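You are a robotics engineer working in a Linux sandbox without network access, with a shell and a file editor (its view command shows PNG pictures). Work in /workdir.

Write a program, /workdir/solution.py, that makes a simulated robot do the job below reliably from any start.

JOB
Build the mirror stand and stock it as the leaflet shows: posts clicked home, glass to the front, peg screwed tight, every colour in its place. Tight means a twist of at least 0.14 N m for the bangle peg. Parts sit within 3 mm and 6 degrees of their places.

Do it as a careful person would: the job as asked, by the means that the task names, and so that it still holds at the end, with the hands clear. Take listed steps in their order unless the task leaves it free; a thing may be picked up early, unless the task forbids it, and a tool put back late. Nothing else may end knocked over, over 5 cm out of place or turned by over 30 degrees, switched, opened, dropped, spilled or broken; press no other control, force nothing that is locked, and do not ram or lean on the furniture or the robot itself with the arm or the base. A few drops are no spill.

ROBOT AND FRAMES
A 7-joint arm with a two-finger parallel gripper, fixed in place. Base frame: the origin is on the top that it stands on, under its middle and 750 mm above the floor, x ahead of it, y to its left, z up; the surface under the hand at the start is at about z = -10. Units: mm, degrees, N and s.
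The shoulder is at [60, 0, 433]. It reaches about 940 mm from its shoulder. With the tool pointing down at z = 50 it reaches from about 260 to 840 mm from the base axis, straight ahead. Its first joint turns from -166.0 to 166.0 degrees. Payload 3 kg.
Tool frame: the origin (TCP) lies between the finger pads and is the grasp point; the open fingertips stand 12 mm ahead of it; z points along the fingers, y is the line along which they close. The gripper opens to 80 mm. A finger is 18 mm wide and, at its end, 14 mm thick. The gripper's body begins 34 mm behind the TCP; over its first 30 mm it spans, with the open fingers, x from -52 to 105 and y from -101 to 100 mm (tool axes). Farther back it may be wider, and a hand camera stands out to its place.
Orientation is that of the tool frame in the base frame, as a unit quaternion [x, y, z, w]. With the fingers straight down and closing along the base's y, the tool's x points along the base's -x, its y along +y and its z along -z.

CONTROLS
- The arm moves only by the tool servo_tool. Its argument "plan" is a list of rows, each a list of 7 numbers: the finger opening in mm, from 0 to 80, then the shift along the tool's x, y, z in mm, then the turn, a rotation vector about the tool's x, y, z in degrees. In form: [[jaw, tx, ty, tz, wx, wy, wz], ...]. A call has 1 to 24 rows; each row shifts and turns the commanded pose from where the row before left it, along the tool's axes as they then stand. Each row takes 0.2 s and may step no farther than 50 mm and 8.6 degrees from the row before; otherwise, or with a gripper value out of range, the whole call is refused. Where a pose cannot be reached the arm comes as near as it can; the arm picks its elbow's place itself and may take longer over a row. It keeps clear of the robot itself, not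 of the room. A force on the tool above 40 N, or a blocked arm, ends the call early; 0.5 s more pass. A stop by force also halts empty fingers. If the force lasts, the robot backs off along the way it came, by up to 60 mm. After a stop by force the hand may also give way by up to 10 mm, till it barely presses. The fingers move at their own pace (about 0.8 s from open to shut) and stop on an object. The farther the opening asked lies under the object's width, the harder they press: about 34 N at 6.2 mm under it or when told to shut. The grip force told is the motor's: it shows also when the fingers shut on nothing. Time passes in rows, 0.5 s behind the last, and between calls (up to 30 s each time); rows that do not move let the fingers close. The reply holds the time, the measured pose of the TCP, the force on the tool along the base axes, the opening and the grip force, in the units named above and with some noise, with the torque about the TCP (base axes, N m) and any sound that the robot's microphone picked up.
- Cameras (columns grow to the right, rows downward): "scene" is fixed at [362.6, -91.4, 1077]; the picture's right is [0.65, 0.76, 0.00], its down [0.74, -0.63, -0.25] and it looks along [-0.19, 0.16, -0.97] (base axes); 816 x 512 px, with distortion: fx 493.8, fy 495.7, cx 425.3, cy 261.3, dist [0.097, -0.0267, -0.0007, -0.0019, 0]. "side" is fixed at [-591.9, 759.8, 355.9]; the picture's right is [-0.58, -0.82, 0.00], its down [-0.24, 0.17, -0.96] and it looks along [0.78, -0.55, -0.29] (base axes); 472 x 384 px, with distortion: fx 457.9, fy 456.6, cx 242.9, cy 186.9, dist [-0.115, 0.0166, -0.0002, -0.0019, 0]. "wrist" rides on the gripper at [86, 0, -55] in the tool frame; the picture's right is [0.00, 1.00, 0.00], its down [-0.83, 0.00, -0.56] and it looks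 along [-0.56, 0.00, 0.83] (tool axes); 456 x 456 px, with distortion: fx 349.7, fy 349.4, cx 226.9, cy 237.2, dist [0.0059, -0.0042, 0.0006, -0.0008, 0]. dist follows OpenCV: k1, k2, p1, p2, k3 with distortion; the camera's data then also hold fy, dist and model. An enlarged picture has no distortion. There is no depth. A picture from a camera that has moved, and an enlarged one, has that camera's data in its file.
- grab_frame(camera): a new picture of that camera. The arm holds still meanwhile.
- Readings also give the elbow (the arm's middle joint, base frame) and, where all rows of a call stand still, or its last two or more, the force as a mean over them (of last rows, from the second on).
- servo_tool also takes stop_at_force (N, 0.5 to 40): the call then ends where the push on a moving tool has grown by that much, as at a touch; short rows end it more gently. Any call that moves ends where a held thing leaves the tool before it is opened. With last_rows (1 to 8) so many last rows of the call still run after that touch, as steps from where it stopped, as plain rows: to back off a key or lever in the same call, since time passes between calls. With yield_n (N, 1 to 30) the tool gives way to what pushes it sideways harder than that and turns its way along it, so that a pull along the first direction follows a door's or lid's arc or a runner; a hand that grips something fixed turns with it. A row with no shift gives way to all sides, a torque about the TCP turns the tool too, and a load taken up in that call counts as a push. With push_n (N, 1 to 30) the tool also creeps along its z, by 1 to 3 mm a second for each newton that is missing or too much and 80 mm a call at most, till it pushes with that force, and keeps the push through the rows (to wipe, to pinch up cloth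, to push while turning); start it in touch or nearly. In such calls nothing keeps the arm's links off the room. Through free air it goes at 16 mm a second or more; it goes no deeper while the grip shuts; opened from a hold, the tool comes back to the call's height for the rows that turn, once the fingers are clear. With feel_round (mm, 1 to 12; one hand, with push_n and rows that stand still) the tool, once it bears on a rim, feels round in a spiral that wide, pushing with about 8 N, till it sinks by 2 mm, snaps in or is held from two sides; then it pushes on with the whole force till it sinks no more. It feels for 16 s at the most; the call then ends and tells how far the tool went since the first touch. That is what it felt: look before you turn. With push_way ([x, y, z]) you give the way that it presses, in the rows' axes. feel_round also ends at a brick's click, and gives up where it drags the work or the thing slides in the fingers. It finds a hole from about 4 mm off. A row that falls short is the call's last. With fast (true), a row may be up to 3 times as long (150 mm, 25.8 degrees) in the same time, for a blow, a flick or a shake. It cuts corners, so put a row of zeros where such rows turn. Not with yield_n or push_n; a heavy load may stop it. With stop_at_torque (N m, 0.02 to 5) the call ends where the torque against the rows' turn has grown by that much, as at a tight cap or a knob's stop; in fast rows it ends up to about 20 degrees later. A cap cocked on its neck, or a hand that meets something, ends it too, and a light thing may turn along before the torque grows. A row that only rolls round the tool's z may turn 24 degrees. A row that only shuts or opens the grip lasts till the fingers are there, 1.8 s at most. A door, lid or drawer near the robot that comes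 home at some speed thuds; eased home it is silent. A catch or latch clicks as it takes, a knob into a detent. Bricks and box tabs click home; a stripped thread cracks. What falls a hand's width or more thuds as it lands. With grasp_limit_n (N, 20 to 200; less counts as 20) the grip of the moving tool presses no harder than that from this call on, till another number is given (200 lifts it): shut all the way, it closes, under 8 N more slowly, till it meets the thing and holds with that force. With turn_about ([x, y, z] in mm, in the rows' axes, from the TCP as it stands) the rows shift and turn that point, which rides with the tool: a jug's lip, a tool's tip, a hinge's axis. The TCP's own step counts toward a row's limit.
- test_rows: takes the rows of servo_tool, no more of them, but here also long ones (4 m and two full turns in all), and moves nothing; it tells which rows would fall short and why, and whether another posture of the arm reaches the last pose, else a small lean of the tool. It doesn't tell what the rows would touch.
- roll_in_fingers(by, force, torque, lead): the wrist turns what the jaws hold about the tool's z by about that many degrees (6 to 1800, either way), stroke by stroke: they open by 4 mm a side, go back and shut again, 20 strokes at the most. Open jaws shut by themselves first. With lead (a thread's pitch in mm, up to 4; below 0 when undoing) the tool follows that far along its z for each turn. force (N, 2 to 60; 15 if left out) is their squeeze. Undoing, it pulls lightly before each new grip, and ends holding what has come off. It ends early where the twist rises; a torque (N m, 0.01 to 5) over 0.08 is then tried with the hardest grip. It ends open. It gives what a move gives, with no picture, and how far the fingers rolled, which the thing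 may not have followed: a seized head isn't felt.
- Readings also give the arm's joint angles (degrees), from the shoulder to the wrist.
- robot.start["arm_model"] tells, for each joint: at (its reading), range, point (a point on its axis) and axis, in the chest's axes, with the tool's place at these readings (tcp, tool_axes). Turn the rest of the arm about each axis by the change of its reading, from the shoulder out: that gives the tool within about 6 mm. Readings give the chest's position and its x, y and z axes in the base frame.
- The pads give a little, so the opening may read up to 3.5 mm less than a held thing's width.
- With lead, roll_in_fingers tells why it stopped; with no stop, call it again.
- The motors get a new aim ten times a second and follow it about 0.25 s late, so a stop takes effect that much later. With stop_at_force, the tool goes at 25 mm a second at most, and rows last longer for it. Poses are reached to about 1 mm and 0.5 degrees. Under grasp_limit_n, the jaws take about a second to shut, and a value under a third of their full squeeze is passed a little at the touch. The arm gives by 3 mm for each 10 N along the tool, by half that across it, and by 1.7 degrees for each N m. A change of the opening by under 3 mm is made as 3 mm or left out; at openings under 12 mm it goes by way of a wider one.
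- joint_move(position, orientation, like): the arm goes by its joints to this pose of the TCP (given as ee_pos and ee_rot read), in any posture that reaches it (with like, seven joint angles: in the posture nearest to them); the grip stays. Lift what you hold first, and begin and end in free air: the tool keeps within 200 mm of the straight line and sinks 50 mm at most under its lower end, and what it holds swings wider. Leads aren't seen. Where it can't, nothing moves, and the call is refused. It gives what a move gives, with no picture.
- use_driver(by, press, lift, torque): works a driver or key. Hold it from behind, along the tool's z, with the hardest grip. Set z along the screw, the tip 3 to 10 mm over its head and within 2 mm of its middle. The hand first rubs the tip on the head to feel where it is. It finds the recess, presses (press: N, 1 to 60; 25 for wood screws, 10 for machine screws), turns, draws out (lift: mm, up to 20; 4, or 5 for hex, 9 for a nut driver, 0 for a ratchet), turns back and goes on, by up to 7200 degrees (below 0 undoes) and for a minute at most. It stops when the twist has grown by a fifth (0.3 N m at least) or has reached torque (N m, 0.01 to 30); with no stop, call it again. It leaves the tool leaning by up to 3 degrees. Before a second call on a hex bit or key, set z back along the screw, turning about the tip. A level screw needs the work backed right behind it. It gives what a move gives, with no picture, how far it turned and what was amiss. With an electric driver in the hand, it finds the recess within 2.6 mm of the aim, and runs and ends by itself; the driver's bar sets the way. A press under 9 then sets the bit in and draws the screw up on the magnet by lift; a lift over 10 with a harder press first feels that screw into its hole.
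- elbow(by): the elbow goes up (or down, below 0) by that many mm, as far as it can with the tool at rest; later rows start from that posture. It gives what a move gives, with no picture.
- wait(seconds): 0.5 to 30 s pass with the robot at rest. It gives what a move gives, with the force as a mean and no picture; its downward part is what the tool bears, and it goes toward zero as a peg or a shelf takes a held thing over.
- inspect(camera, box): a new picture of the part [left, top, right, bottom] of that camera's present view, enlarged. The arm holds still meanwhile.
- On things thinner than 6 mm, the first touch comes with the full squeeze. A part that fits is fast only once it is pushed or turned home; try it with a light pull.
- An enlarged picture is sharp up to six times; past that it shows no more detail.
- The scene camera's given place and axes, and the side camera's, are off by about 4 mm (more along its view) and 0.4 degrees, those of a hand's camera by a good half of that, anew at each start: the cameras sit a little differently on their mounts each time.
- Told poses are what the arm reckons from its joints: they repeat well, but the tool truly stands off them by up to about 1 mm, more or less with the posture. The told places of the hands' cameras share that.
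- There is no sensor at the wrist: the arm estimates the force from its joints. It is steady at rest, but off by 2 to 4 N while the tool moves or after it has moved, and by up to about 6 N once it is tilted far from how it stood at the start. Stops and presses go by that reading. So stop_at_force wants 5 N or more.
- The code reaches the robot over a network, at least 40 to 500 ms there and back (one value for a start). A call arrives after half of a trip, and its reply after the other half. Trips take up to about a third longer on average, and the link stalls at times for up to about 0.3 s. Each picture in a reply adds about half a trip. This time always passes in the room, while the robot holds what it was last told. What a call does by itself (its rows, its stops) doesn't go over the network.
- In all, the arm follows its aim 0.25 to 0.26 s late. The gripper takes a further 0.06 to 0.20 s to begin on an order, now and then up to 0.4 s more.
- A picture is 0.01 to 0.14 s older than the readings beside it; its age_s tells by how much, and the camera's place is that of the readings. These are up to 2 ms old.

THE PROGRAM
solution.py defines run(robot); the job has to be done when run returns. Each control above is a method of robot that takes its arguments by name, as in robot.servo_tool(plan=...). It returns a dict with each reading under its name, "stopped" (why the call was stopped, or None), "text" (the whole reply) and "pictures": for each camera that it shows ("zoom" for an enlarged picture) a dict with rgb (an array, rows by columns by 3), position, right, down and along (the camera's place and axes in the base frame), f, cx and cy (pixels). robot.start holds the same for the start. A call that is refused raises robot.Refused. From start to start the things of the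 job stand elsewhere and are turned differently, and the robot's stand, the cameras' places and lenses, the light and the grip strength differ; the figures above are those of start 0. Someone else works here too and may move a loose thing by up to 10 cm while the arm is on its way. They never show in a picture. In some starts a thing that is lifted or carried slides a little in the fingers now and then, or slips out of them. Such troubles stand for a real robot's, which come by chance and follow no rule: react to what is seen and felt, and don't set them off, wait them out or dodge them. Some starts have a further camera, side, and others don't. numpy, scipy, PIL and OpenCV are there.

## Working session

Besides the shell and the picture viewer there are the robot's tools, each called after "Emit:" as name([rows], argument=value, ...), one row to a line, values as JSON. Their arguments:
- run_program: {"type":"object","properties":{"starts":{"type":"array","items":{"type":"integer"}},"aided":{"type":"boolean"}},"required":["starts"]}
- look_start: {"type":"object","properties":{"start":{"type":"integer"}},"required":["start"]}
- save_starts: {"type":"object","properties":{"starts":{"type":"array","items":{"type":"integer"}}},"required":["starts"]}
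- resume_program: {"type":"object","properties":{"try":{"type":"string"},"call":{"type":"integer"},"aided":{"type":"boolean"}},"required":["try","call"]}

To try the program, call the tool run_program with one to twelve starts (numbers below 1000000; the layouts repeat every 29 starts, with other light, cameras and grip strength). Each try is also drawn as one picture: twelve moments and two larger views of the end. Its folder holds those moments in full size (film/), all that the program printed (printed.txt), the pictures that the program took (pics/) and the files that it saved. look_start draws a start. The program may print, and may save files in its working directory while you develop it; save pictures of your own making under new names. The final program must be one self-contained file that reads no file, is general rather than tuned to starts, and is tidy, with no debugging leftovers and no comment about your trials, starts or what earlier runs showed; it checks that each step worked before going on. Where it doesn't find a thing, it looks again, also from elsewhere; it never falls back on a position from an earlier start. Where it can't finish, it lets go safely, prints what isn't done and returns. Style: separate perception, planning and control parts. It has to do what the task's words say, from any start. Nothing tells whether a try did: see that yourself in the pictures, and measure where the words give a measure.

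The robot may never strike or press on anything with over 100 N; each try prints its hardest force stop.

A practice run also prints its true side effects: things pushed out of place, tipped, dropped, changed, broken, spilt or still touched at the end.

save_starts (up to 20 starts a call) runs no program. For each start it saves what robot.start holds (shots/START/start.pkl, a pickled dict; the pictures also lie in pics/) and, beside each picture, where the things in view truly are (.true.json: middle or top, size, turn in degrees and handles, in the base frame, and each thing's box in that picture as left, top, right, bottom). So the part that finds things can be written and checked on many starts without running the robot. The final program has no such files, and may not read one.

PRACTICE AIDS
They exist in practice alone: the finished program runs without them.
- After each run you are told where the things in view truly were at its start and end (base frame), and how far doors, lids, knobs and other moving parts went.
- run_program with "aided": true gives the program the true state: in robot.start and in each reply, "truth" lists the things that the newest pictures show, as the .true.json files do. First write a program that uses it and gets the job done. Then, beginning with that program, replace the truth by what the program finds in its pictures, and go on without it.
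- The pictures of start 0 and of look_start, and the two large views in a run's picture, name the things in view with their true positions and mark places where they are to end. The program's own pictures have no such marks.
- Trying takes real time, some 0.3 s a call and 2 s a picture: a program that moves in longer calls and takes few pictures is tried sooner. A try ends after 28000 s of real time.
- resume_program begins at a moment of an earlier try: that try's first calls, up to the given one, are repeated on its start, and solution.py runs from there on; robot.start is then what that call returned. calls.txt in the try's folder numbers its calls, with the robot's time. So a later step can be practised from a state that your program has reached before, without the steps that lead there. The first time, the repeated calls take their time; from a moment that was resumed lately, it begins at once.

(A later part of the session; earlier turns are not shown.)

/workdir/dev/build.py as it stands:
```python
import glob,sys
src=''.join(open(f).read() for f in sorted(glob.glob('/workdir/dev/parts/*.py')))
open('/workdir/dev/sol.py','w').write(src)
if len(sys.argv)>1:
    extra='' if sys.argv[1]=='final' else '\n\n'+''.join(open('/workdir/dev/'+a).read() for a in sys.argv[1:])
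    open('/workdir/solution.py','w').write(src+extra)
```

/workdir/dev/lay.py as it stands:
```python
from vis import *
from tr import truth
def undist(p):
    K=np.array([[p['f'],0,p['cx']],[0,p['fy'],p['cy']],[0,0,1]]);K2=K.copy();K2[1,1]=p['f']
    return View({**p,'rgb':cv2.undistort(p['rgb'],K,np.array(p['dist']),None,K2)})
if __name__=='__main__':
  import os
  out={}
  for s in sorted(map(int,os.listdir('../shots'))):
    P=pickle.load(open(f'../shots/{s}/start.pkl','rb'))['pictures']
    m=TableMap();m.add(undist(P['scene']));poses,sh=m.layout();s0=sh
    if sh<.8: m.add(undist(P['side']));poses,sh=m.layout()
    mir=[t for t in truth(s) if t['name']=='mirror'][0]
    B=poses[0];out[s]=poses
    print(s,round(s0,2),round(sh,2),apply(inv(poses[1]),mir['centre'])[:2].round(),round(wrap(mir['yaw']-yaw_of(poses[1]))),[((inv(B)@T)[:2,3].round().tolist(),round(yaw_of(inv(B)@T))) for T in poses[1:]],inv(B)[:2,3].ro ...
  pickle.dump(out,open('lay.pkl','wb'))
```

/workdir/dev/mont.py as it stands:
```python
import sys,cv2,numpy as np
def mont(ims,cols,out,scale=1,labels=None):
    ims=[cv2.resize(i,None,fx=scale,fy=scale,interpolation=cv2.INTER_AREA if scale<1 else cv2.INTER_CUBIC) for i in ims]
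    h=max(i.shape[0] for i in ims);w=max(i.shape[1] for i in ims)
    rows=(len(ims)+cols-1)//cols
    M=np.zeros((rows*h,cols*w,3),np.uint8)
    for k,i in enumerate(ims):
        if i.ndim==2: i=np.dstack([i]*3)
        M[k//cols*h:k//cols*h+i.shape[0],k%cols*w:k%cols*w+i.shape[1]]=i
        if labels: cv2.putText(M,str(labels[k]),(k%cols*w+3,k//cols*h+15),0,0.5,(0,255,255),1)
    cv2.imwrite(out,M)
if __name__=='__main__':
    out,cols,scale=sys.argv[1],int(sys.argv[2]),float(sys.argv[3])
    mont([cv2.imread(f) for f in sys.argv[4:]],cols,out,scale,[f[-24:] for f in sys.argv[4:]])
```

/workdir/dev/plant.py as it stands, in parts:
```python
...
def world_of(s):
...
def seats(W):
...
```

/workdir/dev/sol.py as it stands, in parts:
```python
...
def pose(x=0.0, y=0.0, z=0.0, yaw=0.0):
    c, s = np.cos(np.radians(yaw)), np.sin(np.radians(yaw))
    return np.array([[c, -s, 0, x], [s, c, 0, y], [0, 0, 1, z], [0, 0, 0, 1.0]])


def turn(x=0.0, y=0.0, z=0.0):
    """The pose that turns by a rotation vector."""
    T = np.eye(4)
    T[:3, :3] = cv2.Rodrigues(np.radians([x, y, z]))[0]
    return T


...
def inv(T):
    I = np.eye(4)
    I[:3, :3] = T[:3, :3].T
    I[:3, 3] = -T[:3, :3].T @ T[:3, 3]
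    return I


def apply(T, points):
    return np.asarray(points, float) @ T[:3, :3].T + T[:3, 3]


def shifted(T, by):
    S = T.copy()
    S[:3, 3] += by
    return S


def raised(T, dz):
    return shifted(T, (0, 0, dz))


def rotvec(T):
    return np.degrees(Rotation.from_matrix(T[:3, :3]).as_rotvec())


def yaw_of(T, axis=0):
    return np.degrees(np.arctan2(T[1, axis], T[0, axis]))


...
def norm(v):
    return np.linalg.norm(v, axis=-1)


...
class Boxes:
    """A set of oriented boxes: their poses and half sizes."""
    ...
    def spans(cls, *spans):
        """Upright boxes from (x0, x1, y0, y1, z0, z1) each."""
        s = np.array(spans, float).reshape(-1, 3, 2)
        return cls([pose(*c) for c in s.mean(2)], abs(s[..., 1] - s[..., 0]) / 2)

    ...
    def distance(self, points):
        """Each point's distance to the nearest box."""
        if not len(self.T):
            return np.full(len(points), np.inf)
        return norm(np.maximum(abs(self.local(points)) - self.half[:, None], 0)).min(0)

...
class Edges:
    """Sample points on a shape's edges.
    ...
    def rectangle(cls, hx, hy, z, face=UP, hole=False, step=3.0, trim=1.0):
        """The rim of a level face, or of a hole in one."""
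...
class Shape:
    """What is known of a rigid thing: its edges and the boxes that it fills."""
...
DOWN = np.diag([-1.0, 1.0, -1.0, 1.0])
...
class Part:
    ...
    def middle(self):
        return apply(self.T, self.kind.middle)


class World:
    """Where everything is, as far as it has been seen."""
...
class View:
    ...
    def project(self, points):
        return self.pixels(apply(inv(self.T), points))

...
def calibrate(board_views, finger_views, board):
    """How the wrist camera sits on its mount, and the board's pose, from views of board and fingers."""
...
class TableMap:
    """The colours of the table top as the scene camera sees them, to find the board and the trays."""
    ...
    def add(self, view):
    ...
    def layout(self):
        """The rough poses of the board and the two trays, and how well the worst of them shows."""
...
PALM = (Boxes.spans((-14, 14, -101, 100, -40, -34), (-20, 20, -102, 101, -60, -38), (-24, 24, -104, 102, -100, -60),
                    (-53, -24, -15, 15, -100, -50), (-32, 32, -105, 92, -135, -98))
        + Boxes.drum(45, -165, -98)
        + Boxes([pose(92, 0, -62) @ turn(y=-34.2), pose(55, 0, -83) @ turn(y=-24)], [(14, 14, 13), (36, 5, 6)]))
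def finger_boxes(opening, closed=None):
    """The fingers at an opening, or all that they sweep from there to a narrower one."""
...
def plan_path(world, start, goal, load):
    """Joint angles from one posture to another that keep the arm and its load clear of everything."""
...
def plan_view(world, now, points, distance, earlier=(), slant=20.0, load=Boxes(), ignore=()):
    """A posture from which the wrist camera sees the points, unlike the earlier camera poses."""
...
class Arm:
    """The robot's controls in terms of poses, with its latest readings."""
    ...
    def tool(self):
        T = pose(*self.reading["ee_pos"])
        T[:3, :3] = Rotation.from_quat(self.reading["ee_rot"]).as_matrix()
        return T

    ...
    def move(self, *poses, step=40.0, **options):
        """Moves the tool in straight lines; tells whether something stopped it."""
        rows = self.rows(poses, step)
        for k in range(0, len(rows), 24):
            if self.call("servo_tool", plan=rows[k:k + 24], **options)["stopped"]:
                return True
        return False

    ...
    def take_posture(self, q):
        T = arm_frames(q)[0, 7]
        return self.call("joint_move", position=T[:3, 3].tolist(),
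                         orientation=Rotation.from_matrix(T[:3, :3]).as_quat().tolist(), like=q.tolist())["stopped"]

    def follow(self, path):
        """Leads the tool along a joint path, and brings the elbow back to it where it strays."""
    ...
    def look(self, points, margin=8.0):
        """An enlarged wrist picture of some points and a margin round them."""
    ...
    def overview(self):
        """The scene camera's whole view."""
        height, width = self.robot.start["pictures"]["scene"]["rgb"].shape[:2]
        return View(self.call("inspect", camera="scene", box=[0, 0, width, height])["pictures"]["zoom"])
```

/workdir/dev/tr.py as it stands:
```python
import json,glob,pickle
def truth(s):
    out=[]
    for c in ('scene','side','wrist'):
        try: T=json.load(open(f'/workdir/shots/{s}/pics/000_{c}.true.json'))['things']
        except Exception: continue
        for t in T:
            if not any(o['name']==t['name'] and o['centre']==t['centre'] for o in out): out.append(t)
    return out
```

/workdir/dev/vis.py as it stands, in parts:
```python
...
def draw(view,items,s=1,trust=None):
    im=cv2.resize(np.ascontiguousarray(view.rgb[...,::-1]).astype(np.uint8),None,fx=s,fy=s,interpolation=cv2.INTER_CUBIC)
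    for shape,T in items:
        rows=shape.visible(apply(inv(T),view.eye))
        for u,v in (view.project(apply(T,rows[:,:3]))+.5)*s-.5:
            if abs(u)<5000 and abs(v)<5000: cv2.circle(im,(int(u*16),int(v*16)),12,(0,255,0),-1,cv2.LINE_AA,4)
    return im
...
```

```bash
cd /workdir && cat runs/005_start22/solution.py | head -50; cut -c1-330 runs/005_start22/printed.txt | head -40; cat dev/kin0.py | head -60
```

```text
import sys,time; sys.path.insert(0,'/workdir/dev')
from kin0 import *
def run(robot):
    A=Arm(robot)
    def show(e): 
        T=fk(q_of(A.last['joint angles']))[-1]
        print(e,A.last['joint angles'],A.last['force'],(T[:3,3]-A.last['ee_pos']).round(1),A.last['clock'],round(time.time()-t0,1))
    t0=time.time()
    for p,yaw,pi in (([400,-100,350],0,0),([100,-500,300],-90,0),([100,-500,300],0,0),([100,-500,300],-180,0),([100,-700,250],-90,20),([400,0,350],0,-30),([100,400,350],90,0),([400,0,350],0,0)):
        B=down(p,yaw,pi)
        for k in range(3): show(A.go(B))
    for k in range(4):
        A.last=robot.servo_tool(plan=[[80,0,0,0,0,0,0]]);print(A.last['ee_pos'],A.last['ee_rot'],A.last['force'])
    for k in range(6):
        A.last=robot.servo_tool(plan=[[80,0.3,0,0,0,0,0]]);print(A.last['ee_pos'],A.last['ee_rot'],A.last['force'])
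    for p,yaw,pi in (([178,0,15],0,0),([178,0,15],0,30),([178,0,15],0,-30),([178,-17,15],90,0),([-130,130,300],135,0),([900,0,100],0,0),([260,0,15],0,0),([220,0,15],180,0)):
        B=down(p,yaw,pi);D=np.linalg.inv(pose(A.last))@B
        r=robot.test_rows(plan=[[80,*map(float,D[:3,3]),*map(float,np.degrees(Rot.from_matrix(D[:3,:3]).as_rotvec()))]])
        print(p,yaw,pi,{k:v for k,v in r.items() if k not in('truth',)},round(time.time()-t0,1))
    B=down([300,-300,350],100,0)
    A.last=robot.joint_move(position=list(B[:3,3]),orientation=list(Rot.from_matrix(B[:3,:3]).as_quat()),like=[-10,0,-40,130,0,40,-150])
    print(A.last['text'],round(time.time()-t0,1))
    show(A.go(B));B[2,3]-=100;show(A.go(B))
[-0.5  -0.6  -0.1   0.23  0.    0.11] [-28.5, -28.7, 12.8, 159.7, 7.9, 48.6, -22.4] [0.9, -1.1, 1.1] [-0.3  0.1 -0.1] 1.9 1.1
[ 0.7  0.5 -0.2  0.   0.   0. ] [-28.4, -28.4, 12.8, 159.5, 8.1, 48.7, -22.4] [-0.3, 0.1, 0.6] [-0.5  0.  -0.5] 2.9 1.7
[-0.4  0.5 -0.3  0.   0.   0. ] [-28.4, -28.6, 12.7, 159.6, 8.1, 48.7, -22.5] [-0.4, 0.5, 0.5] [ 0.  -0.4  0.1] 3.9 2.3
[ 1.2   0.1  -0.9   0.16  0.16 -0.08] [-69.0, 3.6, -16.2, 135.8, 1.2, 40.9, 3.8] [0.5, 1.1, 0.8] [ 0.2 -0.4  0. ] 7.8 4.4
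[ 0.1  -1.    0.9  -0.32  0.16 -0.08] [-69.2, 3.5, -16.3, 135.6, 2.0, 41.2, 2.9] [0.2, 0.1, 0.2] [-0.2 -0.1  0. ] 8.9 5.4
[-0.9   0.2  -0.2   0.24  0.08 -0.16] [-69.1, 3.4, -16.4, 135.9, 1.2, 41.0, 3.5] [0.0, 0.5, 0.6] [-0.3  0.   0.2] 10.6 6.3
[ 0.3  -0.3  -0.7   0.   -0.34  0.23] [-70.4, 3.5, -15.0, 135.9, 1.8, 40.7, -86.6] [0.2, -0.6, 0.2] [ 0.2 -0.2  0.1] 13.9 8.2
[ 0.5  -0.4   0.1   0.    0.23 -0.11] [-70.3, 3.4, -15.0, 135.9, 1.0, 40.8, -86.2] [0.9, 0.0, -0.3] [ 0.   0.1 -0. ] 14.9 9.1
[ 0.5   0.7   0.    0.    0.23 -0.11] [-70.3, 3.3, -15.0, 136.1, 1.0, 40.8, -86.1] [0.4, 0.0, -0.4] [-0.1  0.3 -0.5] 15.9 9.7
[ 0.3  -0.4  -0.9  -0.    0.35 39.15] [-163.9, 17.3, 78.3, 135.1, -24.4, 43.8, -208.8] [0.1, -0.5, 0.9] [-0.2  0.2  0. ] 21.8 13.2
[ 0.6  -1.2  -1.1  -0.12  0.12 37.92] [-163.9, 18.4, 78.4, 134.8, -26.2, 44.3, -208.8] [-0.9, 0.7, -0.2] [-0.7  0.  -0.2] 22.8 14.2
[ 1.1  -2.2  -2.5  -0.12  0.12 36.36] [-163.7, 19.9, 78.4, 134.5, -28.1, 44.8, -209.0] [-1.0, 0.7, -0.7] [ 0.2  0.3 -0.3] 23.9 14.8
[ 1.000e-01  1.578e+02  3.830e+01 -1.746e+01 -8.720e+00  1.001e+02] [-159.9, 94.3, 99.5, 118.8, -84.2, 99.6, -209.0] [0.2, 0.7, 0.5] [0.4 0.1 0. ] 25.8 16.0
[  1.6  158.1   38.1  -17.55  -8.63 100.08] [-159.0, 98.6, 101.5, 118.7, -87.0, 103.3, -208.6] [0.4, 1.0, -0.6] [-0.1 -0.3  0.1] 26.9 16.5
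[  2.8  158.1   38.2  -17.44  -8.74  99.99] [-158.9, 98.5, 101.5, 118.7, -86.9, 103.3, -208.5] [0.2, 1.4, -0.5] [-0.4 -0.1  0.3] 27.9 17.4
[-230.2  -422.1   -47.9   -30.39   -0.67 -127.32] [-163.6, 98.8, 101.7, 134.8, -74.7, 102.6, -158.9] [1.2, 1.3, -1.2] [-0.1  0.1 -0.4] 29.8 18.4
[-224.8  -414.    -46.5   -30.04   -0.48 -124.78] [-163.8, 98.6, 101.7, 135.9, -73.8, 102.0, -155.3] [-0.2, -0.4, 1.0] [ 0.3  0.3 -0.2] 30.8 19.1
[-218.5  -405.9   -45.1   -29.35   -0.51 -121.53] [-163.8, 98.4, 101.7, 136.8, -72.8, 101.4, -151.1] [1.2, 0.3, -0.4] [0.4 0.1 0.1] 31.8 19.8
[  82.5  -803.8   -44.     11.9    -8.43  -36.62] [-163.9, 98.4, 101.8, 137.1, -72.6, 101.4, -150.9] [1.2, -0.6, 0.4] [ 0.1  0.2 -0.2] 32.8 20.4
[  82.5  -801.9   -44.1    11.49   -8.52  -36.63] [-163.9, 98.1, 101.9, 137.4, -72.6, 101.6, -150.6] [1.4, 0.1, 0.1] [-0.1  0.2  0.2] 33.8 21.4
[  83.1  -799.8   -43.     11.49   -8.52  -36.63] [-164.0, 98.1, 102.0, 137.7, -72.4, 101.6, -150.4] [1.1, -0.3, 1.2] [-0.   0.3 -0.1] 34.8 22.0
[-211.3  -392.4   -42.2     2.11  -17.16 -123.39] [-163.7, 98.7, 102.2, 138.6, -72.4, 101.9, -146.4] [0.5, -0.4, 1.4] [-0.  -0.2 -0.2] 35.8 22.7
[-199.7  -377.1   -40.2     1.52  -16.59 -118.03] [-163.7, 97.9, 102.3, 141.0, -71.7, 100.6, -138.9] [1.2, 0.0, 1.7] [-0.1  0.1  0. ] 36.9 23.3
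[-189.7  -361.1   -37.4     1.22  -15.49 -112.75] [-163.7, 98.8, 102.8, 143.6, -72.1, 100.4, -131.0] [0.9, -1.1, -0.2] [-0.1 -0.5 -0.2] 37.9 23.9
[210.2, -361.3, 312.6] [0.831, -0.544, 0.008, -0.115] [1.1, -1.1, -0.1]
[210.2, -361.3, 312.5] [0.831, -0.544, 0.008, -0.115] [1.0, -1.1, 0.0]
[210.2, -361.3, 312.5] [0.831, -0.544, 0.008, -0.115] [1.0, -1.2, 0.1]
[210.2, -361.3, 312.5] [0.831, -0.544, 0.008, -0.115] [1.1, -1.1, 0.2]
[210.2, -361.3, 312.5] [0.831, -0.544, 0.008, -0.115] [0.9, -1.2, 0.0]
[210.2, -361.3, 312.5] [0.831, -0.544, 0.008, -0.115] [1.0, -1.1, 0.0]
[210.7, -362.1, 312.5] [0.831, -0.544, 0.008, -0.115] [0.7, -1.1, 0.2]
[210.6, -362.0, 312.5] [0.831, -0.544, 0.008, -0.115] [0.8, -0.7, 0.4]
[210.7, -362.1, 312.6] [0.831, -0.544, 0.008, -0.115] [0.6, -0.7, 0.5]
[210.8, -363.1, 312.4] [0.831, -0.544, 0.008, -0.115] [1.1, -0.9, 0.7]
[178, 0, 15] 0 0 {'stopped': None, 'text': 'would fall short: row 1 (row 1: joint 1, 2 at its end (1 is at the shoulder); short by 467.0 mm and 113.0 degrees; no clear posture reaches the last pose from here)', 'would fall short': 'row 1 (row 1: joint 1, 2 at its end (1 is at the shoulder); short by 467.0 mm and 113.0 degrees; n
[178, 0, 15] 0 30 {'stopped': None, 'text': 'would fall short: row 1 (row 1: joint 1, 2 at its end (1 is at the shoulder); short by 466.0 mm and 120.0 degrees; no clear posture reaches the last pose from here; it does with the tool turned by [-18.0, 21.0, 11.0] degrees about the base axes)', 'would fall short': 'row 1 (row 1: jo
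[178, 0, 15] 0 -30 {'stopped': None, 'text': 'would fall short: row 1 (row 1: joint 1, 2 at its end (1 is at the shoulder); short by 467.0 mm and 112.0 degrees; no clear posture reaches the last pose from here)', 'would fall short': 'row 1 (row 1: joint 1, 2 at its end (1 is at the shoulder); short by 467.0 mm and 112.0 degrees;
[178, -17, 15] 90 0 {'stopped': None, 'text': 'would fall short: row 1 (row 1: joint 1, 2 at its end (1 is at the shoulder); short by 453.0 mm and 26.0 degrees; no clear posture reaches the last pose from here)', 'would fall short': 'row 1 (row 1: joint 1, 2 at its end (1 is at the shoulder); short by 453.0 mm and 26.0 degrees; 
[-130, 130, 300] 135 0 {'stopped': None, 'text': 'would fall short: row 1 (row 1: joint 1, 2 at its end (1 is at the shoulder); short by 597.0 mm and 25.0 degrees; no clear posture reaches the last pose from here)', 'would fall short': 'row 1 (row 1: joint 1, 2 at its end (1 is at the shoulder); short by 597.0 mm and 25.0 degree
[900, 0, 100] 0 0 {'stopped': None, 'text': 'would fall short: row 1 (row 1: the arm is stretched; short by 48.0 mm and 7.0 degrees; no clear posture reaches the last pose from here)', 'would fall short': 'row 1 (row 1: the arm is stretched; short by 48.0 mm and 7.0 degrees; no clear posture reaches the last pose from here)', 'p
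import numpy as np
from scipy.spatial.transform import Rotation as Rot
DH=[(0,0,333),(0,-90,0),(0,90,316),(82.5,90,0),(-82.5,-90,384),(0,90,0),(88,90,0)]
def q_of(j):
    j=np.array(j,float); return np.radians([j[0],j[1],j[2],-j[3],j[4],180-j[5],j[6]])
def fk(q):
    T=np.eye(4);T[:3,3]=[60,0,100];out=[]
    for (a,al,d),t in zip(DH,q):
        ca,sa=np.cos(np.radians(al)),np.sin(np.radians(al));c,s=np.cos(t),np.sin(t)
        T=T@np.array([[c,-s,0,a],[s*ca,c*ca,-sa,-d*sa],[s*sa,c*sa,ca,d*ca],[0,0,0,1]]);out.append(T)
    E=np.diag([-1.,-1,1,1]);E[2,3]=207
    out.append(T@E);return out
def pose(r):
    T=np.eye(4);T[:3,:3]=Rot.from_quat(r['ee_rot']).as_matrix();T[:3,3]=r['ee_pos'];return T
def rows_to(A,B,jaw,step=45,ang=8):
    D=np.linalg.inv(A)@B;w=Rot.from_matrix(D[:3,:3]).as_rotvec()
    n=int(max(1,np.ceil(np.linalg.norm(D[:3,3])/step),np.ceil(np.degrees(np.linalg.norm(w))/ang)))
    return [[float(jaw),*map(float,Rot.from_rotvec(-w*k/n).apply(D[:3,3]/n)),*map(float,np.degrees(w/n))] for k in range(n)]
def down(p,yaw=0,pitch=0,roll=0):
    # yaw 0: tool x along -x
    T=np.eye(4);T[:3,:3]=Rot.from_euler('z',yaw,degrees=True).as_matrix()@np.diag([-1.,1,-1])@Rot.from_euler('YX',[pitch,roll],degrees=True).as_matrix();T[:3,3]=p;return T
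class Arm:
    def __init__(s,robot): s.r=robot;s.last=robot.start;s.jaw=80
    def go(s,B,jaw=None,step=45,**k):
        if jaw is not None: s.jaw=jaw
        rows=rows_to(pose(s.last),B,s.jaw,step)
        for i in range(0,len(rows),24):
            s.last=s.r.servo_tool(plan=rows[i:i+24],**k)
            if s.last['stopped']: print('STOP',s.last['stopped']);break
        D=np.linalg.inv(B)@pose(s.last)
        return np.round(np.r_[pose(s.last)[:3,3]-B[:3,3],np.degrees(Rot.from_matrix(D[:3,:3]).as_rotvec())],2)
CAM=np.eye(4);a=np.arctan2(.5616,.8274);CAM[:3,:3]=np.array([[0,1,0],[-np.cos(a),0,-np.sin(a)],[-np.sin(a),0,np.cos(a)]]).T;CAM[:3,3]=[86,0,-55]
def view(target,yaw,dist,pitch=0):
    T=down([0,0,0],yaw,pitch);C=T@CAM
    T[:3,3]=np.array(target)-C[:3,3]-dist*C[:3,2];return T
def cyl(T):
    p=T[:3,3];return np.degrees(np.arctan2(p[1],p[0]-60)),np.hypot(p[0]-60,p[1]),p[2]
def goto(A,p,yaw,pitch=0,jaw=80):
    """cylindrical transit"""
    az0,r0,z0=cyl(pose(A.last));az1,r1,z1=cyl(down(p))
    y0,p0=getattr(A,'yp',(0,0))
    y1=az1+((yaw-az1+135)%360-135)
    n=int(max(1,abs(az1-az0)/4,abs(r1-r0)/30,abs(z1-z0)/30,abs(y1-y0)/6,abs(pitch-p0)/5)*1.3)+1
    T=pose(A.last);rows=[]
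    for k in range(1,n+1):
        t=k/n;az=np.radians(az0+(az1-az0)*t);r=r0+(r1-r0)*t
        B=down([60+r*np.cos(az),r*np.sin(az),z0+(z1-z0)*t],y0+(y1-y0)*t,p0+(pitch-p0)*t)
        rows+=rows_to(T,B,jaw);T=B
    for i in range(0,len(rows),24): A.last=A.r.servo_tool(plan=rows[i:i+24])
    A.yp=(y1,pitch)
def zoom_at(A,cam,P,rad):
    if cam=='wrist':
        C=pose(A.last)@CAM;f,cx,cy,W,H=349.7,226.9,237.2,456,456
    else:
        w=A.r.start['pictures'][cam];C=np.eye(4);C[:3,:3]=np.c_[w['right'],w['down'],w['along']];C[:3,3]=w['position'];f,cx,cy=w['f'],w['cx'],w['cy'];H,W=w['rgb'].shape[:2]
    q=C[:3,:3].T@(np.array(P)-C[:3,3]);u,v=cx+f*q[0]/q[2],cy+f*q[1]/q[2];h=f*rad/q[2]
    try: return A.r.inspect(camera=cam,box=[int(max(0,u-h)),int(max(0,v-h)),int(min(W,u+h)),int(min(H,v+h))])
    except A.r.Refused as e: print('refused',e)
```

```bash
cd /workdir/dev && cat > t1.py <<'E'
from plant import *
P=Boxes.spans((-192,152,-125,223,-100,300))
for s in range(40):
    W=world_of(s);S=seats(W)
    a={n[:8]:int(P.distance(x.T[None,:3,3])[0]) for n,x in S.items()}
    b={n[:8]:int(P.distance(p.middle[None])[0]) for n,p in W.parts.items() if p.T is not None}
    r=min(norm(x.T[:2,3]-SHOULDER[:2]) for x in S.values())
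    print(s,'rmin',int(r),'seat',{k:v for k,v in a.items() if v<70},'take',{k:v for k,v in b.items() if v<110},[n for n,p in W.parts.items() if p.T is None] or '')
E
python3 t1.py
```

```text
0 rmin 205 seat {'brush ho': 69, 'lipstick': 25, 'red lips': 19, 'pink lip': 15, 'orange l': 35, 'purple l': 56, 'white bl': 57} take {'brush ho': 105} 
1 rmin 215 seat {'brush ho': 57, 'lipstick': 35, 'red lips': 9, 'pink lip': 24, 'orange l': 46, 'purple l': 68, 'white bl': 44} take {} 
2 rmin 215 seat {} take {'top rail': 108, 'bangle p': 104} 
3 rmin 245 seat {'lipstick': 55, 'red lips': 33, 'pink lip': 44, 'orange l': 67, 'white bl': 59} take {} 
4 rmin 221 seat {'brush ho': 26, 'lipstick': 45, 'red lips': 8, 'pink lip': 33, 'orange l': 58, 'black po': 42, 'white bl': 11} take {'top rail': 100} 
5 rmin 403 seat {} take {'brush ho': 72} 
6 rmin 381 seat {} take {'brush ho': 50, 'orange l': 101} 
7 rmin 214 seat {} take {'top rail': 65} 
8 rmin 224 seat {} take {'bangle p': 103} 
9 rmin 396 seat {} take {'brush ho': 74, 'lipstick': 77} 
10 rmin 208 seat {} take {'first po': 98, 'second p': 105, 'top rail': 13, 'bangle p': 102} 
11 rmin 246 seat {'lipstick': 57, 'pink lip': 69, 'orange l': 45, 'purple l': 35, 'teal nai': 48} take {} 
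12 rmin 223 seat {'teal nai': 69} take {} 
13 rmin 217 seat {} take {'top rail': 30} 
14 rmin 353 seat {} take {'first po': 94, 'second p': 92, 'top rail': 10, 'bangle p': 98} 
15 rmin 223 seat {} take {'top rail': 44} 
16 rmin 218 seat {} take {'bangle p': 106} 
17 rmin 200 seat {} take {} 
18 rmin 409 seat {} take {'brush ho': 72} 
19 rmin 215 seat {'brush ho': 63, 'lipstick': 25, 'red lips': 16, 'pink lip': 14, 'orange l': 37, 'purple l': 59, 'white bl': 49} take {'lipstick': 71} 
20 rmin 223 seat {'brush ho': 16, 'red lips': 41, 'pink lip': 64, 'black po': 35, 'white bl': 0} take {'top rail': 77, 'bangle p': 73} 
21 rmin 224 seat {} take {'top rail': 31} 
22 rmin 290 seat {} take {'top rail': 26, 'bangle p': 105} 
23 rmin 237 seat {} take {'top rail': 53} 
24 rmin 245 seat {'brush ho': 67, 'red lips': 42, 'pink lip': 60, 'white bl': 53} take {'brush ho': 102} 
25 rmin 240 seat {'lipstick': 23, 'red lips': 42, 'pink lip': 22, 'orange l': 33, 'purple l': 58} take {} 
26 rmin 241 seat {} take {'top rail': 99, 'brush ho': 87} 
27 rmin 243 seat {'brush ho': 51, 'lipstick': 50, 'red lips': 15, 'pink lip': 38, 'orange l': 63, 'black po': 67, 'white bl': 36} take {'top rail': 83} 
28 rmin 258 seat {'lipstick': 60, 'red lips': 48, 'pink lip': 52} take {'brush ho': 86} 
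29 rmin 207 seat {} take {'top rail': 58} 
30 rmin 224 seat {'brush ho': 67, 'lipstick': 40, 'red lips': 20, 'pink lip': 29, 'orange l': 51, 'white bl': 54} take {} 
31 rmin 215 seat {} take {'top rail': 108, 'bangle p': 104} 
32 rmin 241 seat {'lipstick': 50, 'red lips': 30, 'pink lip': 39, 'orange l': 62, 'white bl': 59} take {} 
33 rmin 206 seat {} take {'top rail': 77, 'bangle p': 93} 
34 rmin 161 seat {'teal nai': 69, 'white bl': 61} take {} 
35 rmin 204 seat {} take {'top rail': 27, 'lipstick': 104} 
36 rmin 244 seat {'brush ho': 63, 'lipstick': 60, 'red lips': 30, 'pink lip': 49, 'white bl': 49} take {'top rail': 0} 
37 rmin 224 seat {} take {'bangle p': 103} 
38 rmin 237 seat {'brush ho': 18, 'red lips': 47, 'black po': 38, 'white bl': 0} take {'top rail': 40, 'bangle p': 72} 
39 rmin 237 seat {'brush ho': 49, 'lipstick': 55, 'red lips': 20, 'pink lip': 43, 'orange l': 67, 'black po': 64, 'white bl': 35} take {'top rail': 108} 
```

```bash
cd /workdir/dev && cat > t2.py <<'E'
from plant import *
from lay import undist
ims=[]
PL=Shape(Edges.rectangle(172,174,100,step=8).at(pose(-20,49)))
for s in (0,4,20,38,36,10):
    P=pickle.load(open(f'../shots/{s}/start.pkl','rb'))['pictures'];W=world_of(s)
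    v=undist(P['scene']);im=draw(v,[(PL,np.eye(4)),(BOARD,W.board)],2)
    u=(v.project(np.array([100,80,50.]))*2).astype(int);im=cv2.copyMakeBorder(im,300,300,300,300,0)
    ims.append(im[u[1]+30:u[1]+570,u[0]+20:u[0]+580])
mont(ims,3,'v/a.png',labels=(0,4,20,38,36,10))
E
python3 t2.py
```

```text
(no output)
```

View /workdir/dev/v/a.png

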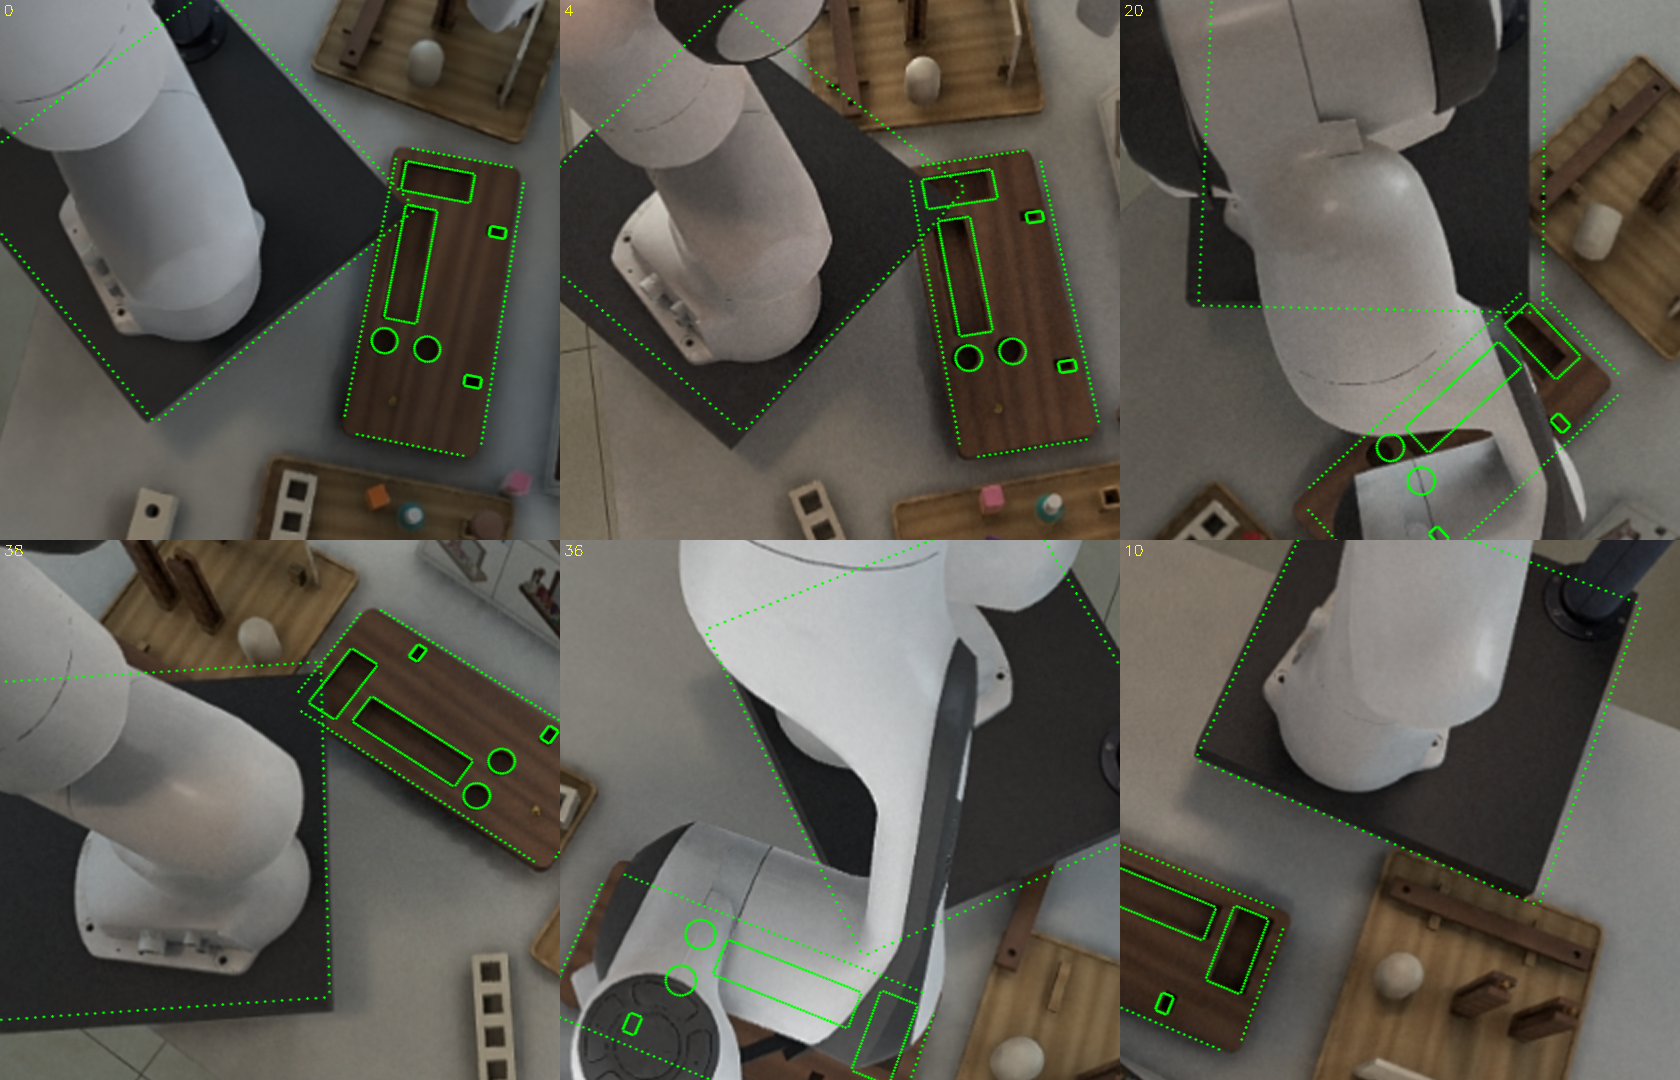

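```bash
cd /workdir/dev && cat > x1.py <<'E'
import pickle,time
def run(robot):
    t0=time.time()
    arm=Arm(robot);W=World()
    arm.move(raised(arm.tool,max(0,400-arm.tool[2,3])))
    m=TableMap()
    for h in (-75,75):
        arm.take_posture(np.array([h,-15,0,125,0,70,0.]))
        m.add(arm.overview())
        (B,A,S),shown=m.layout();print('layout',shown,B[:3,3],yaw_of(B),arm.tool[:3,3])
    W.board,W.parts_tray,W.stock_tray=B,A,S;W.leaflet=B@pose(0,172,-21)@turn(x=-30)
    load=PALM+finger_boxes(80)
    def go(q):
        path=plan_path(W,arm.joints,q,load)
        if path is None: print('no path');return False
        arm.follow(path);print('at',(arm.joints-q).round(),round(time.time()-t0));return True
    fv=[arm.look(apply(arm.tool,[(0,s*45,2)]),22) for s in (-1,1)]
    bv=[];cams=[]
    pts=apply(B,[(x,y,0) for x in (-170,0,170) for y in (-75,0,75)])
    for k in range(4):
        q=plan_view(W,arm.joints,pts,330,cams,25)
        if q is None or not go(q): continue
        bv.append(arm.look(pts,30));cams.append(bv[-1].T)
    mount,board,score=calibrate(bv,fv,B)
    print('mount',mount[:3,3],rotvec(mount),'board',board[:3,3],yaw_of(board),score,round(time.time()-t0))
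    arm.mount=mount;W.board=board
    pv=[]
    for c in ((150,215,85),(150,-130,85),(60,0,150)):
        cams=[];p=np.array([c],float)
        for k in range(2):
            q=plan_view(W,arm.joints,p+(15,0,20),200 if c[2]<100 else 330,cams,40)
            if q is None or not go(q): continue
            pv.append(arm.look(p,90 if c[2]<100 else 300));cams.append(pv[-1].T)
    for v in fv+bv+pv: v._edge_maps={}
    pickle.dump([[v.__dict__|{'blinds':None} for v in vs] for vs in (fv,bv,pv)]+[B,mount,board],open('log.pkl','wb'))
    arm.take_posture(np.array([20,-15,0,125,0,70,0.]))
    def probe(name,via,T,d,jaw=25):
        rows=[];at=arm.tool
        for G in [shifted(T,via),T]+[shifted(T,np.array(d)*k) for k in range(1,23)]:
            D=inv(at)@G;rows.append([float(v) for v in (jaw,*D[:3,3],*rotvec(D))]);at=G
        print(name,T[:3,3],d,robot.test_rows(plan=rows)['text'][:260])
    probe('A fingers',(100,0,100),pose(190,190,85)@DOWN,(-2,0,0))
    probe('A fingers y',(100,0,100),pose(120,250,85,90)@DOWN,(0,-2,0))
    probe('B palm top',(100,0,100),pose(215,190,100,90)@DOWN,(0,0,-2))
    probe('B cam top',(100,0,100),pose(220,190,90,0)@DOWN,(0,0,-2))
    probe('C trunk cam in',(100,0,100),pose(300,0,90,0)@DOWN,(-4,0,0))
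    probe('C trunk cam side',(100,0,100),pose(300,0,90,90)@DOWN,(-4,0,0))
    probe('C trunk cam in z150',(100,0,100),pose(300,0,150,0)@DOWN,(-4,0,0))
    probe('C trunk lean',(100,0,100),pose(280,0,110,0)@DOWN@turn(y=20),(-4,0,0))
    probe('D palm end',(100,0,100),pose(290,190,15,90)@DOWN,(-2,0,0))
    probe('D cam',(100,0,100),pose(295,190,15,0)@DOWN,(-2,0,0))
    probe('D knob',(100,0,100),pose(240,190,15,179)@DOWN,(-2,0,0))
E
python3 build.py x1.py
```

```text
(no output)
```

Emit:
run_program(starts=[0], aided=true)

```text
start 0: the program ran to its end; ended at 126 s after 50 calls; force stops 0; side effects: none; picture: runs/008_start0/film.png
truly, at the start (base frame, mm): mirror middle [65.0, 486.0, 58.0], turned -62.0 degrees; top rail middle [-98.0, 400.0, 10.0], turned -62.0 degrees; bangle middle [523.0, -55.0, 4.0], turned -51.0 degrees; lipstick rack middle [325.0, -93.0, 10.0], turned -51.0 degrees; brush holder middle [227.0, -199.0, 13.0], turned 37.0 degrees; red lipstick middle [441.0, -16.0, 32.0], turned -85.0 degrees; pink lipstick middle [436.0, 123.0, 26.0], turned 117.0 degrees; orange lipstick middle [354.0, 2.0, 32.0], turned 160.0 degrees; purple lipstick middle [384.0, -65.0, 32.0], turned -104.0 degrees; teal nail polish middle [392.0, 19.0, 29.0], turned -51.0 degrees; yellow nail polish middle [431.0, -129.0, 29.0], turned 7.0 degrees; black powder brush middle [442.0, 60.0, 58.0], turned -51.0 degrees; white blusher brush middle [477.0, 18.0, 58.0], turned -51.0 degrees; grooved post middle [-52.0, 492.0, 70.0], turned -62.0 degrees; grooved post middle [-23.0, 440.0, 70.0], turned -62.0 degrees; bangle peg middle [9.0, 378.0, 22.0], turned 118.0 degrees
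truly, at the end (base frame, mm): mirror middle [65.0, 486.0, 58.0], turned -62.0 degrees; top rail middle [-98.0, 400.0, 10.0], turned -62.0 degrees; bangle middle [523.0, -55.0, 4.0], turned -51.0 degrees; lipstick rack middle [325.0, -93.0, 10.0], turned -51.0 degrees; brush holder middle [227.0, -199.0, 13.0], turned 37.0 degrees; red lipstick middle [441.0, -16.0, 32.0], turned -85.0 degrees; pink lipstick middle [436.0, 123.0, 26.0], turned 117.0 degrees; orange lipstick middle [354.0, 2.0, 32.0], turned 160.0 degrees; purple lipstick middle [384.0, -65.0, 32.0], turned -104.0 degrees; teal nail polish middle [392.0, 19.0, 29.0], turned -51.0 degrees; yellow nail polish middle [431.0, -129.0, 29.0], turned 7.0 degrees; black powder brush middle [442.0, 60.0, 58.0], turned -51.0 degrees; white blusher brush middle [477.0, 18.0, 58.0], turned -51.0 degrees; grooved post middle [-52.0, 492.0, 70.0], turned -62.0 degrees; grooved post middle [-23.0, 440.0, 70.0], turned -62.0 degrees; bangle peg middle [9.0, 378.0, 22.0], turned 118.0 degrees
100.] (0, 0, -2) would fall short: row 20, 21, 22, 23, 24 (row 20: the arm would meet the robot's body; short by 5.0 mm and 0.0 degrees; no clear posture reaches the last pose from here; it does with the tool turned by [0.0, 15.0, 0.0] degrees about the base axes)
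B cam top [220. 190.  90.] (0, 0, -2) would fall short: row 22, 23, 24 (row 22: the arm would meet the robot's body; short by 4.0 mm and 0.0 degrees; no clear posture reaches the last pose from here; it does with the tool turned by [-11.0, 11.0, 0.0] degrees about the base axes)
C trunk cam in [300.   0.  90.] (-4, 0, 0) would fall short: row 10, 11, 12, 13, 14, 15, 16, 17, 18, 19, 20, 21, 22, 23, 24 (row 10: joint 4, 6 at its end (1 is at the shoulder); short by 6.0 mm and 0.0 degrees; no clear posture reaches the last pose from here)
C trunk cam side [300.   0.  90.] (-4, 0, 0) would fall short: row 10, 11, 12, 13, 14, 15, 16, 17, 18, 19, 20, 21, 22, 23, 24 (row 10: joint 4, 6 at its end (1 is at the shoulder); short by 6.0 mm and 0.0 degrees; no clear posture reaches the last pose from here)
C trunk cam in z150 [300.   0. 150.] (-4, 0, 0) would fall short: row 7, 8, 9, 10, 11, 12, 13, 14, 15, 16, 17, 18, 19, 20, 21, 22, 23, 24 (row 7: joint 4 at its end (1 is at the shoulder); short by 5.0 mm and 0.0 degrees; no clear posture reaches the last pose from here; it does with the tool turned by [0.0
C trunk lean [280.   0. 110.] (-4, 0, 0) would fall short: row 15, 16, 17, 18, 19, 20, 21, 22, 23, 24 (row 15: the arm would meet the robot's body; short by 7.0 mm and 0.0 degrees; no clear posture reaches the last pose from here; it does with the tool turned by [0.0, 30.0, 0.0] degrees about the bas
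D palm end [290. 190.  15.] (-2, 0, 0) would fall short: row 23, 24 (row 23: the arm would meet the robot's body; short by 4.0 mm and 0.0 degrees; no clear posture reaches the last pose from here; it does with the tool turned by [-11.0, 11.0, 0.0] degrees about the base axes)
D cam [295. 190.  15.] (-2, 0, 0) would fall short: row 23, 24 (row 23: the arm would meet the robot's body; short by 4.0 mm and 0.0 degrees; no clear posture reaches the last pose from here; it does with the tool turned by [-11.0, 11.0, 0.0] degrees about the base axes)
D knob [240. 190.  15.] (-2, 0, 0) would fall short: row 24 (row 24: the arm would meet the robot's body; short by 5.0 mm and 0.0 degrees; no clear posture reaches the last pose from here; it does with the tool turned by [-10.0, 11.0, 0.0] degrees about the base axes)
```

```bash
cd /workdir; cut -c1-250 runs/008_start0/printed.txt | head -20; python3 dev/mont.py dev/v/a.png 5 0.75 $(ls runs/008_start0/pics/*zoom.png | tail -n +3)
```

```text
layout 0.6038676 [225. 195.  16.] -52.00000000000001 [ 182.5 -458.5  498.8]
layout 0.61402553 [225. 195.  16.] -52.00000000000001 [182.7 458.5 498.5]
at [ 7. -0. -7. -0. -1.  0.  0.] 16
at [ 2. -0. -2.  0.  0. -0. -0.] 21
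at [-17.   0.  17.  -0.  -1.  -0.   0.] 25
at [ 17.  -0. -17.   0.  -0.  -1.   0.] 36
mount [1.03734607 1.36236082 2.93680422] [ 0.27543317 -0.01478476 -0.00568519] board [226.86090571 199.34982664  12.89259786] -51.037938398300625 0.8779138886142577 37
at [-4. -0.  4. -0.  0.  0. -0.] 39
at [-1.  0.  2. -0.  1.  0. -0.] 45
at [ 20.  -1. -21.   0.  -5.   0.   4.] 53
at [ 52.   0. -51.  -0.   1.   0.  -1.] 57
at [ 24. -13. -13.  -2. -12.  11.  21.] 62
at [-8.  3.  6.  0.  5. -3. -7.] 74
A fingers [190. 190.  85.] (-2, 0, 0) would fall short: row 20, 21, 22, 23, 24 (row 20: the arm would meet the robot's body; short by 4.0 mm and 0.0 degrees; no clear posture reaches the last pose from here)
A fingers y [120. 250.  85.] (0, -2, 0) would fall short: row 2, 17, 18, 19, 20, 21, 22, 23, 24 (row 2: joint 4 at its end (1 is at the shoulder); short by 125.0 mm and 0.0 degrees; no clear posture reaches the last pose from here)
B palm top [215. 190. 100.] (0, 0, -2) would fall short: row 20, 21, 22, 23, 24 (row 20: the arm would meet the robot's body; short by 5.0 mm and 0.0 degrees; no clear posture reaches the last pose from here; it does with the tool turned by [0.0, 15.
B cam top [220. 190.  90.] (0, 0, -2) would fall short: row 22, 23, 24 (row 22: the arm would meet the robot's body; short by 4.0 mm and 0.0 degrees; no clear posture reaches the last pose from here; it does with the tool turned by [-11.0, 11.0, 0.0]
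C trunk cam in [300.   0.  90.] (-4, 0, 0) would fall short: row 10, 11, 12, 13, 14, 15, 16, 17, 18, 19, 20, 21, 22, 23, 24 (row 10: joint 4, 6 at its end (1 is at the shoulder); short by 6.0 mm and 0.0 degrees; no clear posture reaches the last pose
C trunk cam side [300.   0.  90.] (-4, 0, 0) would fall short: row 10, 11, 12, 13, 14, 15, 16, 17, 18, 19, 20, 21, 22, 23, 24 (row 10: joint 4, 6 at its end (1 is at the shoulder); short by 6.0 mm and 0.0 degrees; no clear posture reaches the last po
C trunk cam in z150 [300.   0. 150.] (-4, 0, 0) would fall short: row 7, 8, 9, 10, 11, 12, 13, 14, 15, 16, 17, 18, 19, 20, 21, 22, 23, 24 (row 7: joint 4 at its end (1 is at the shoulder); short by 5.0 mm and 0.0 degrees; no clear posture reaches the
```

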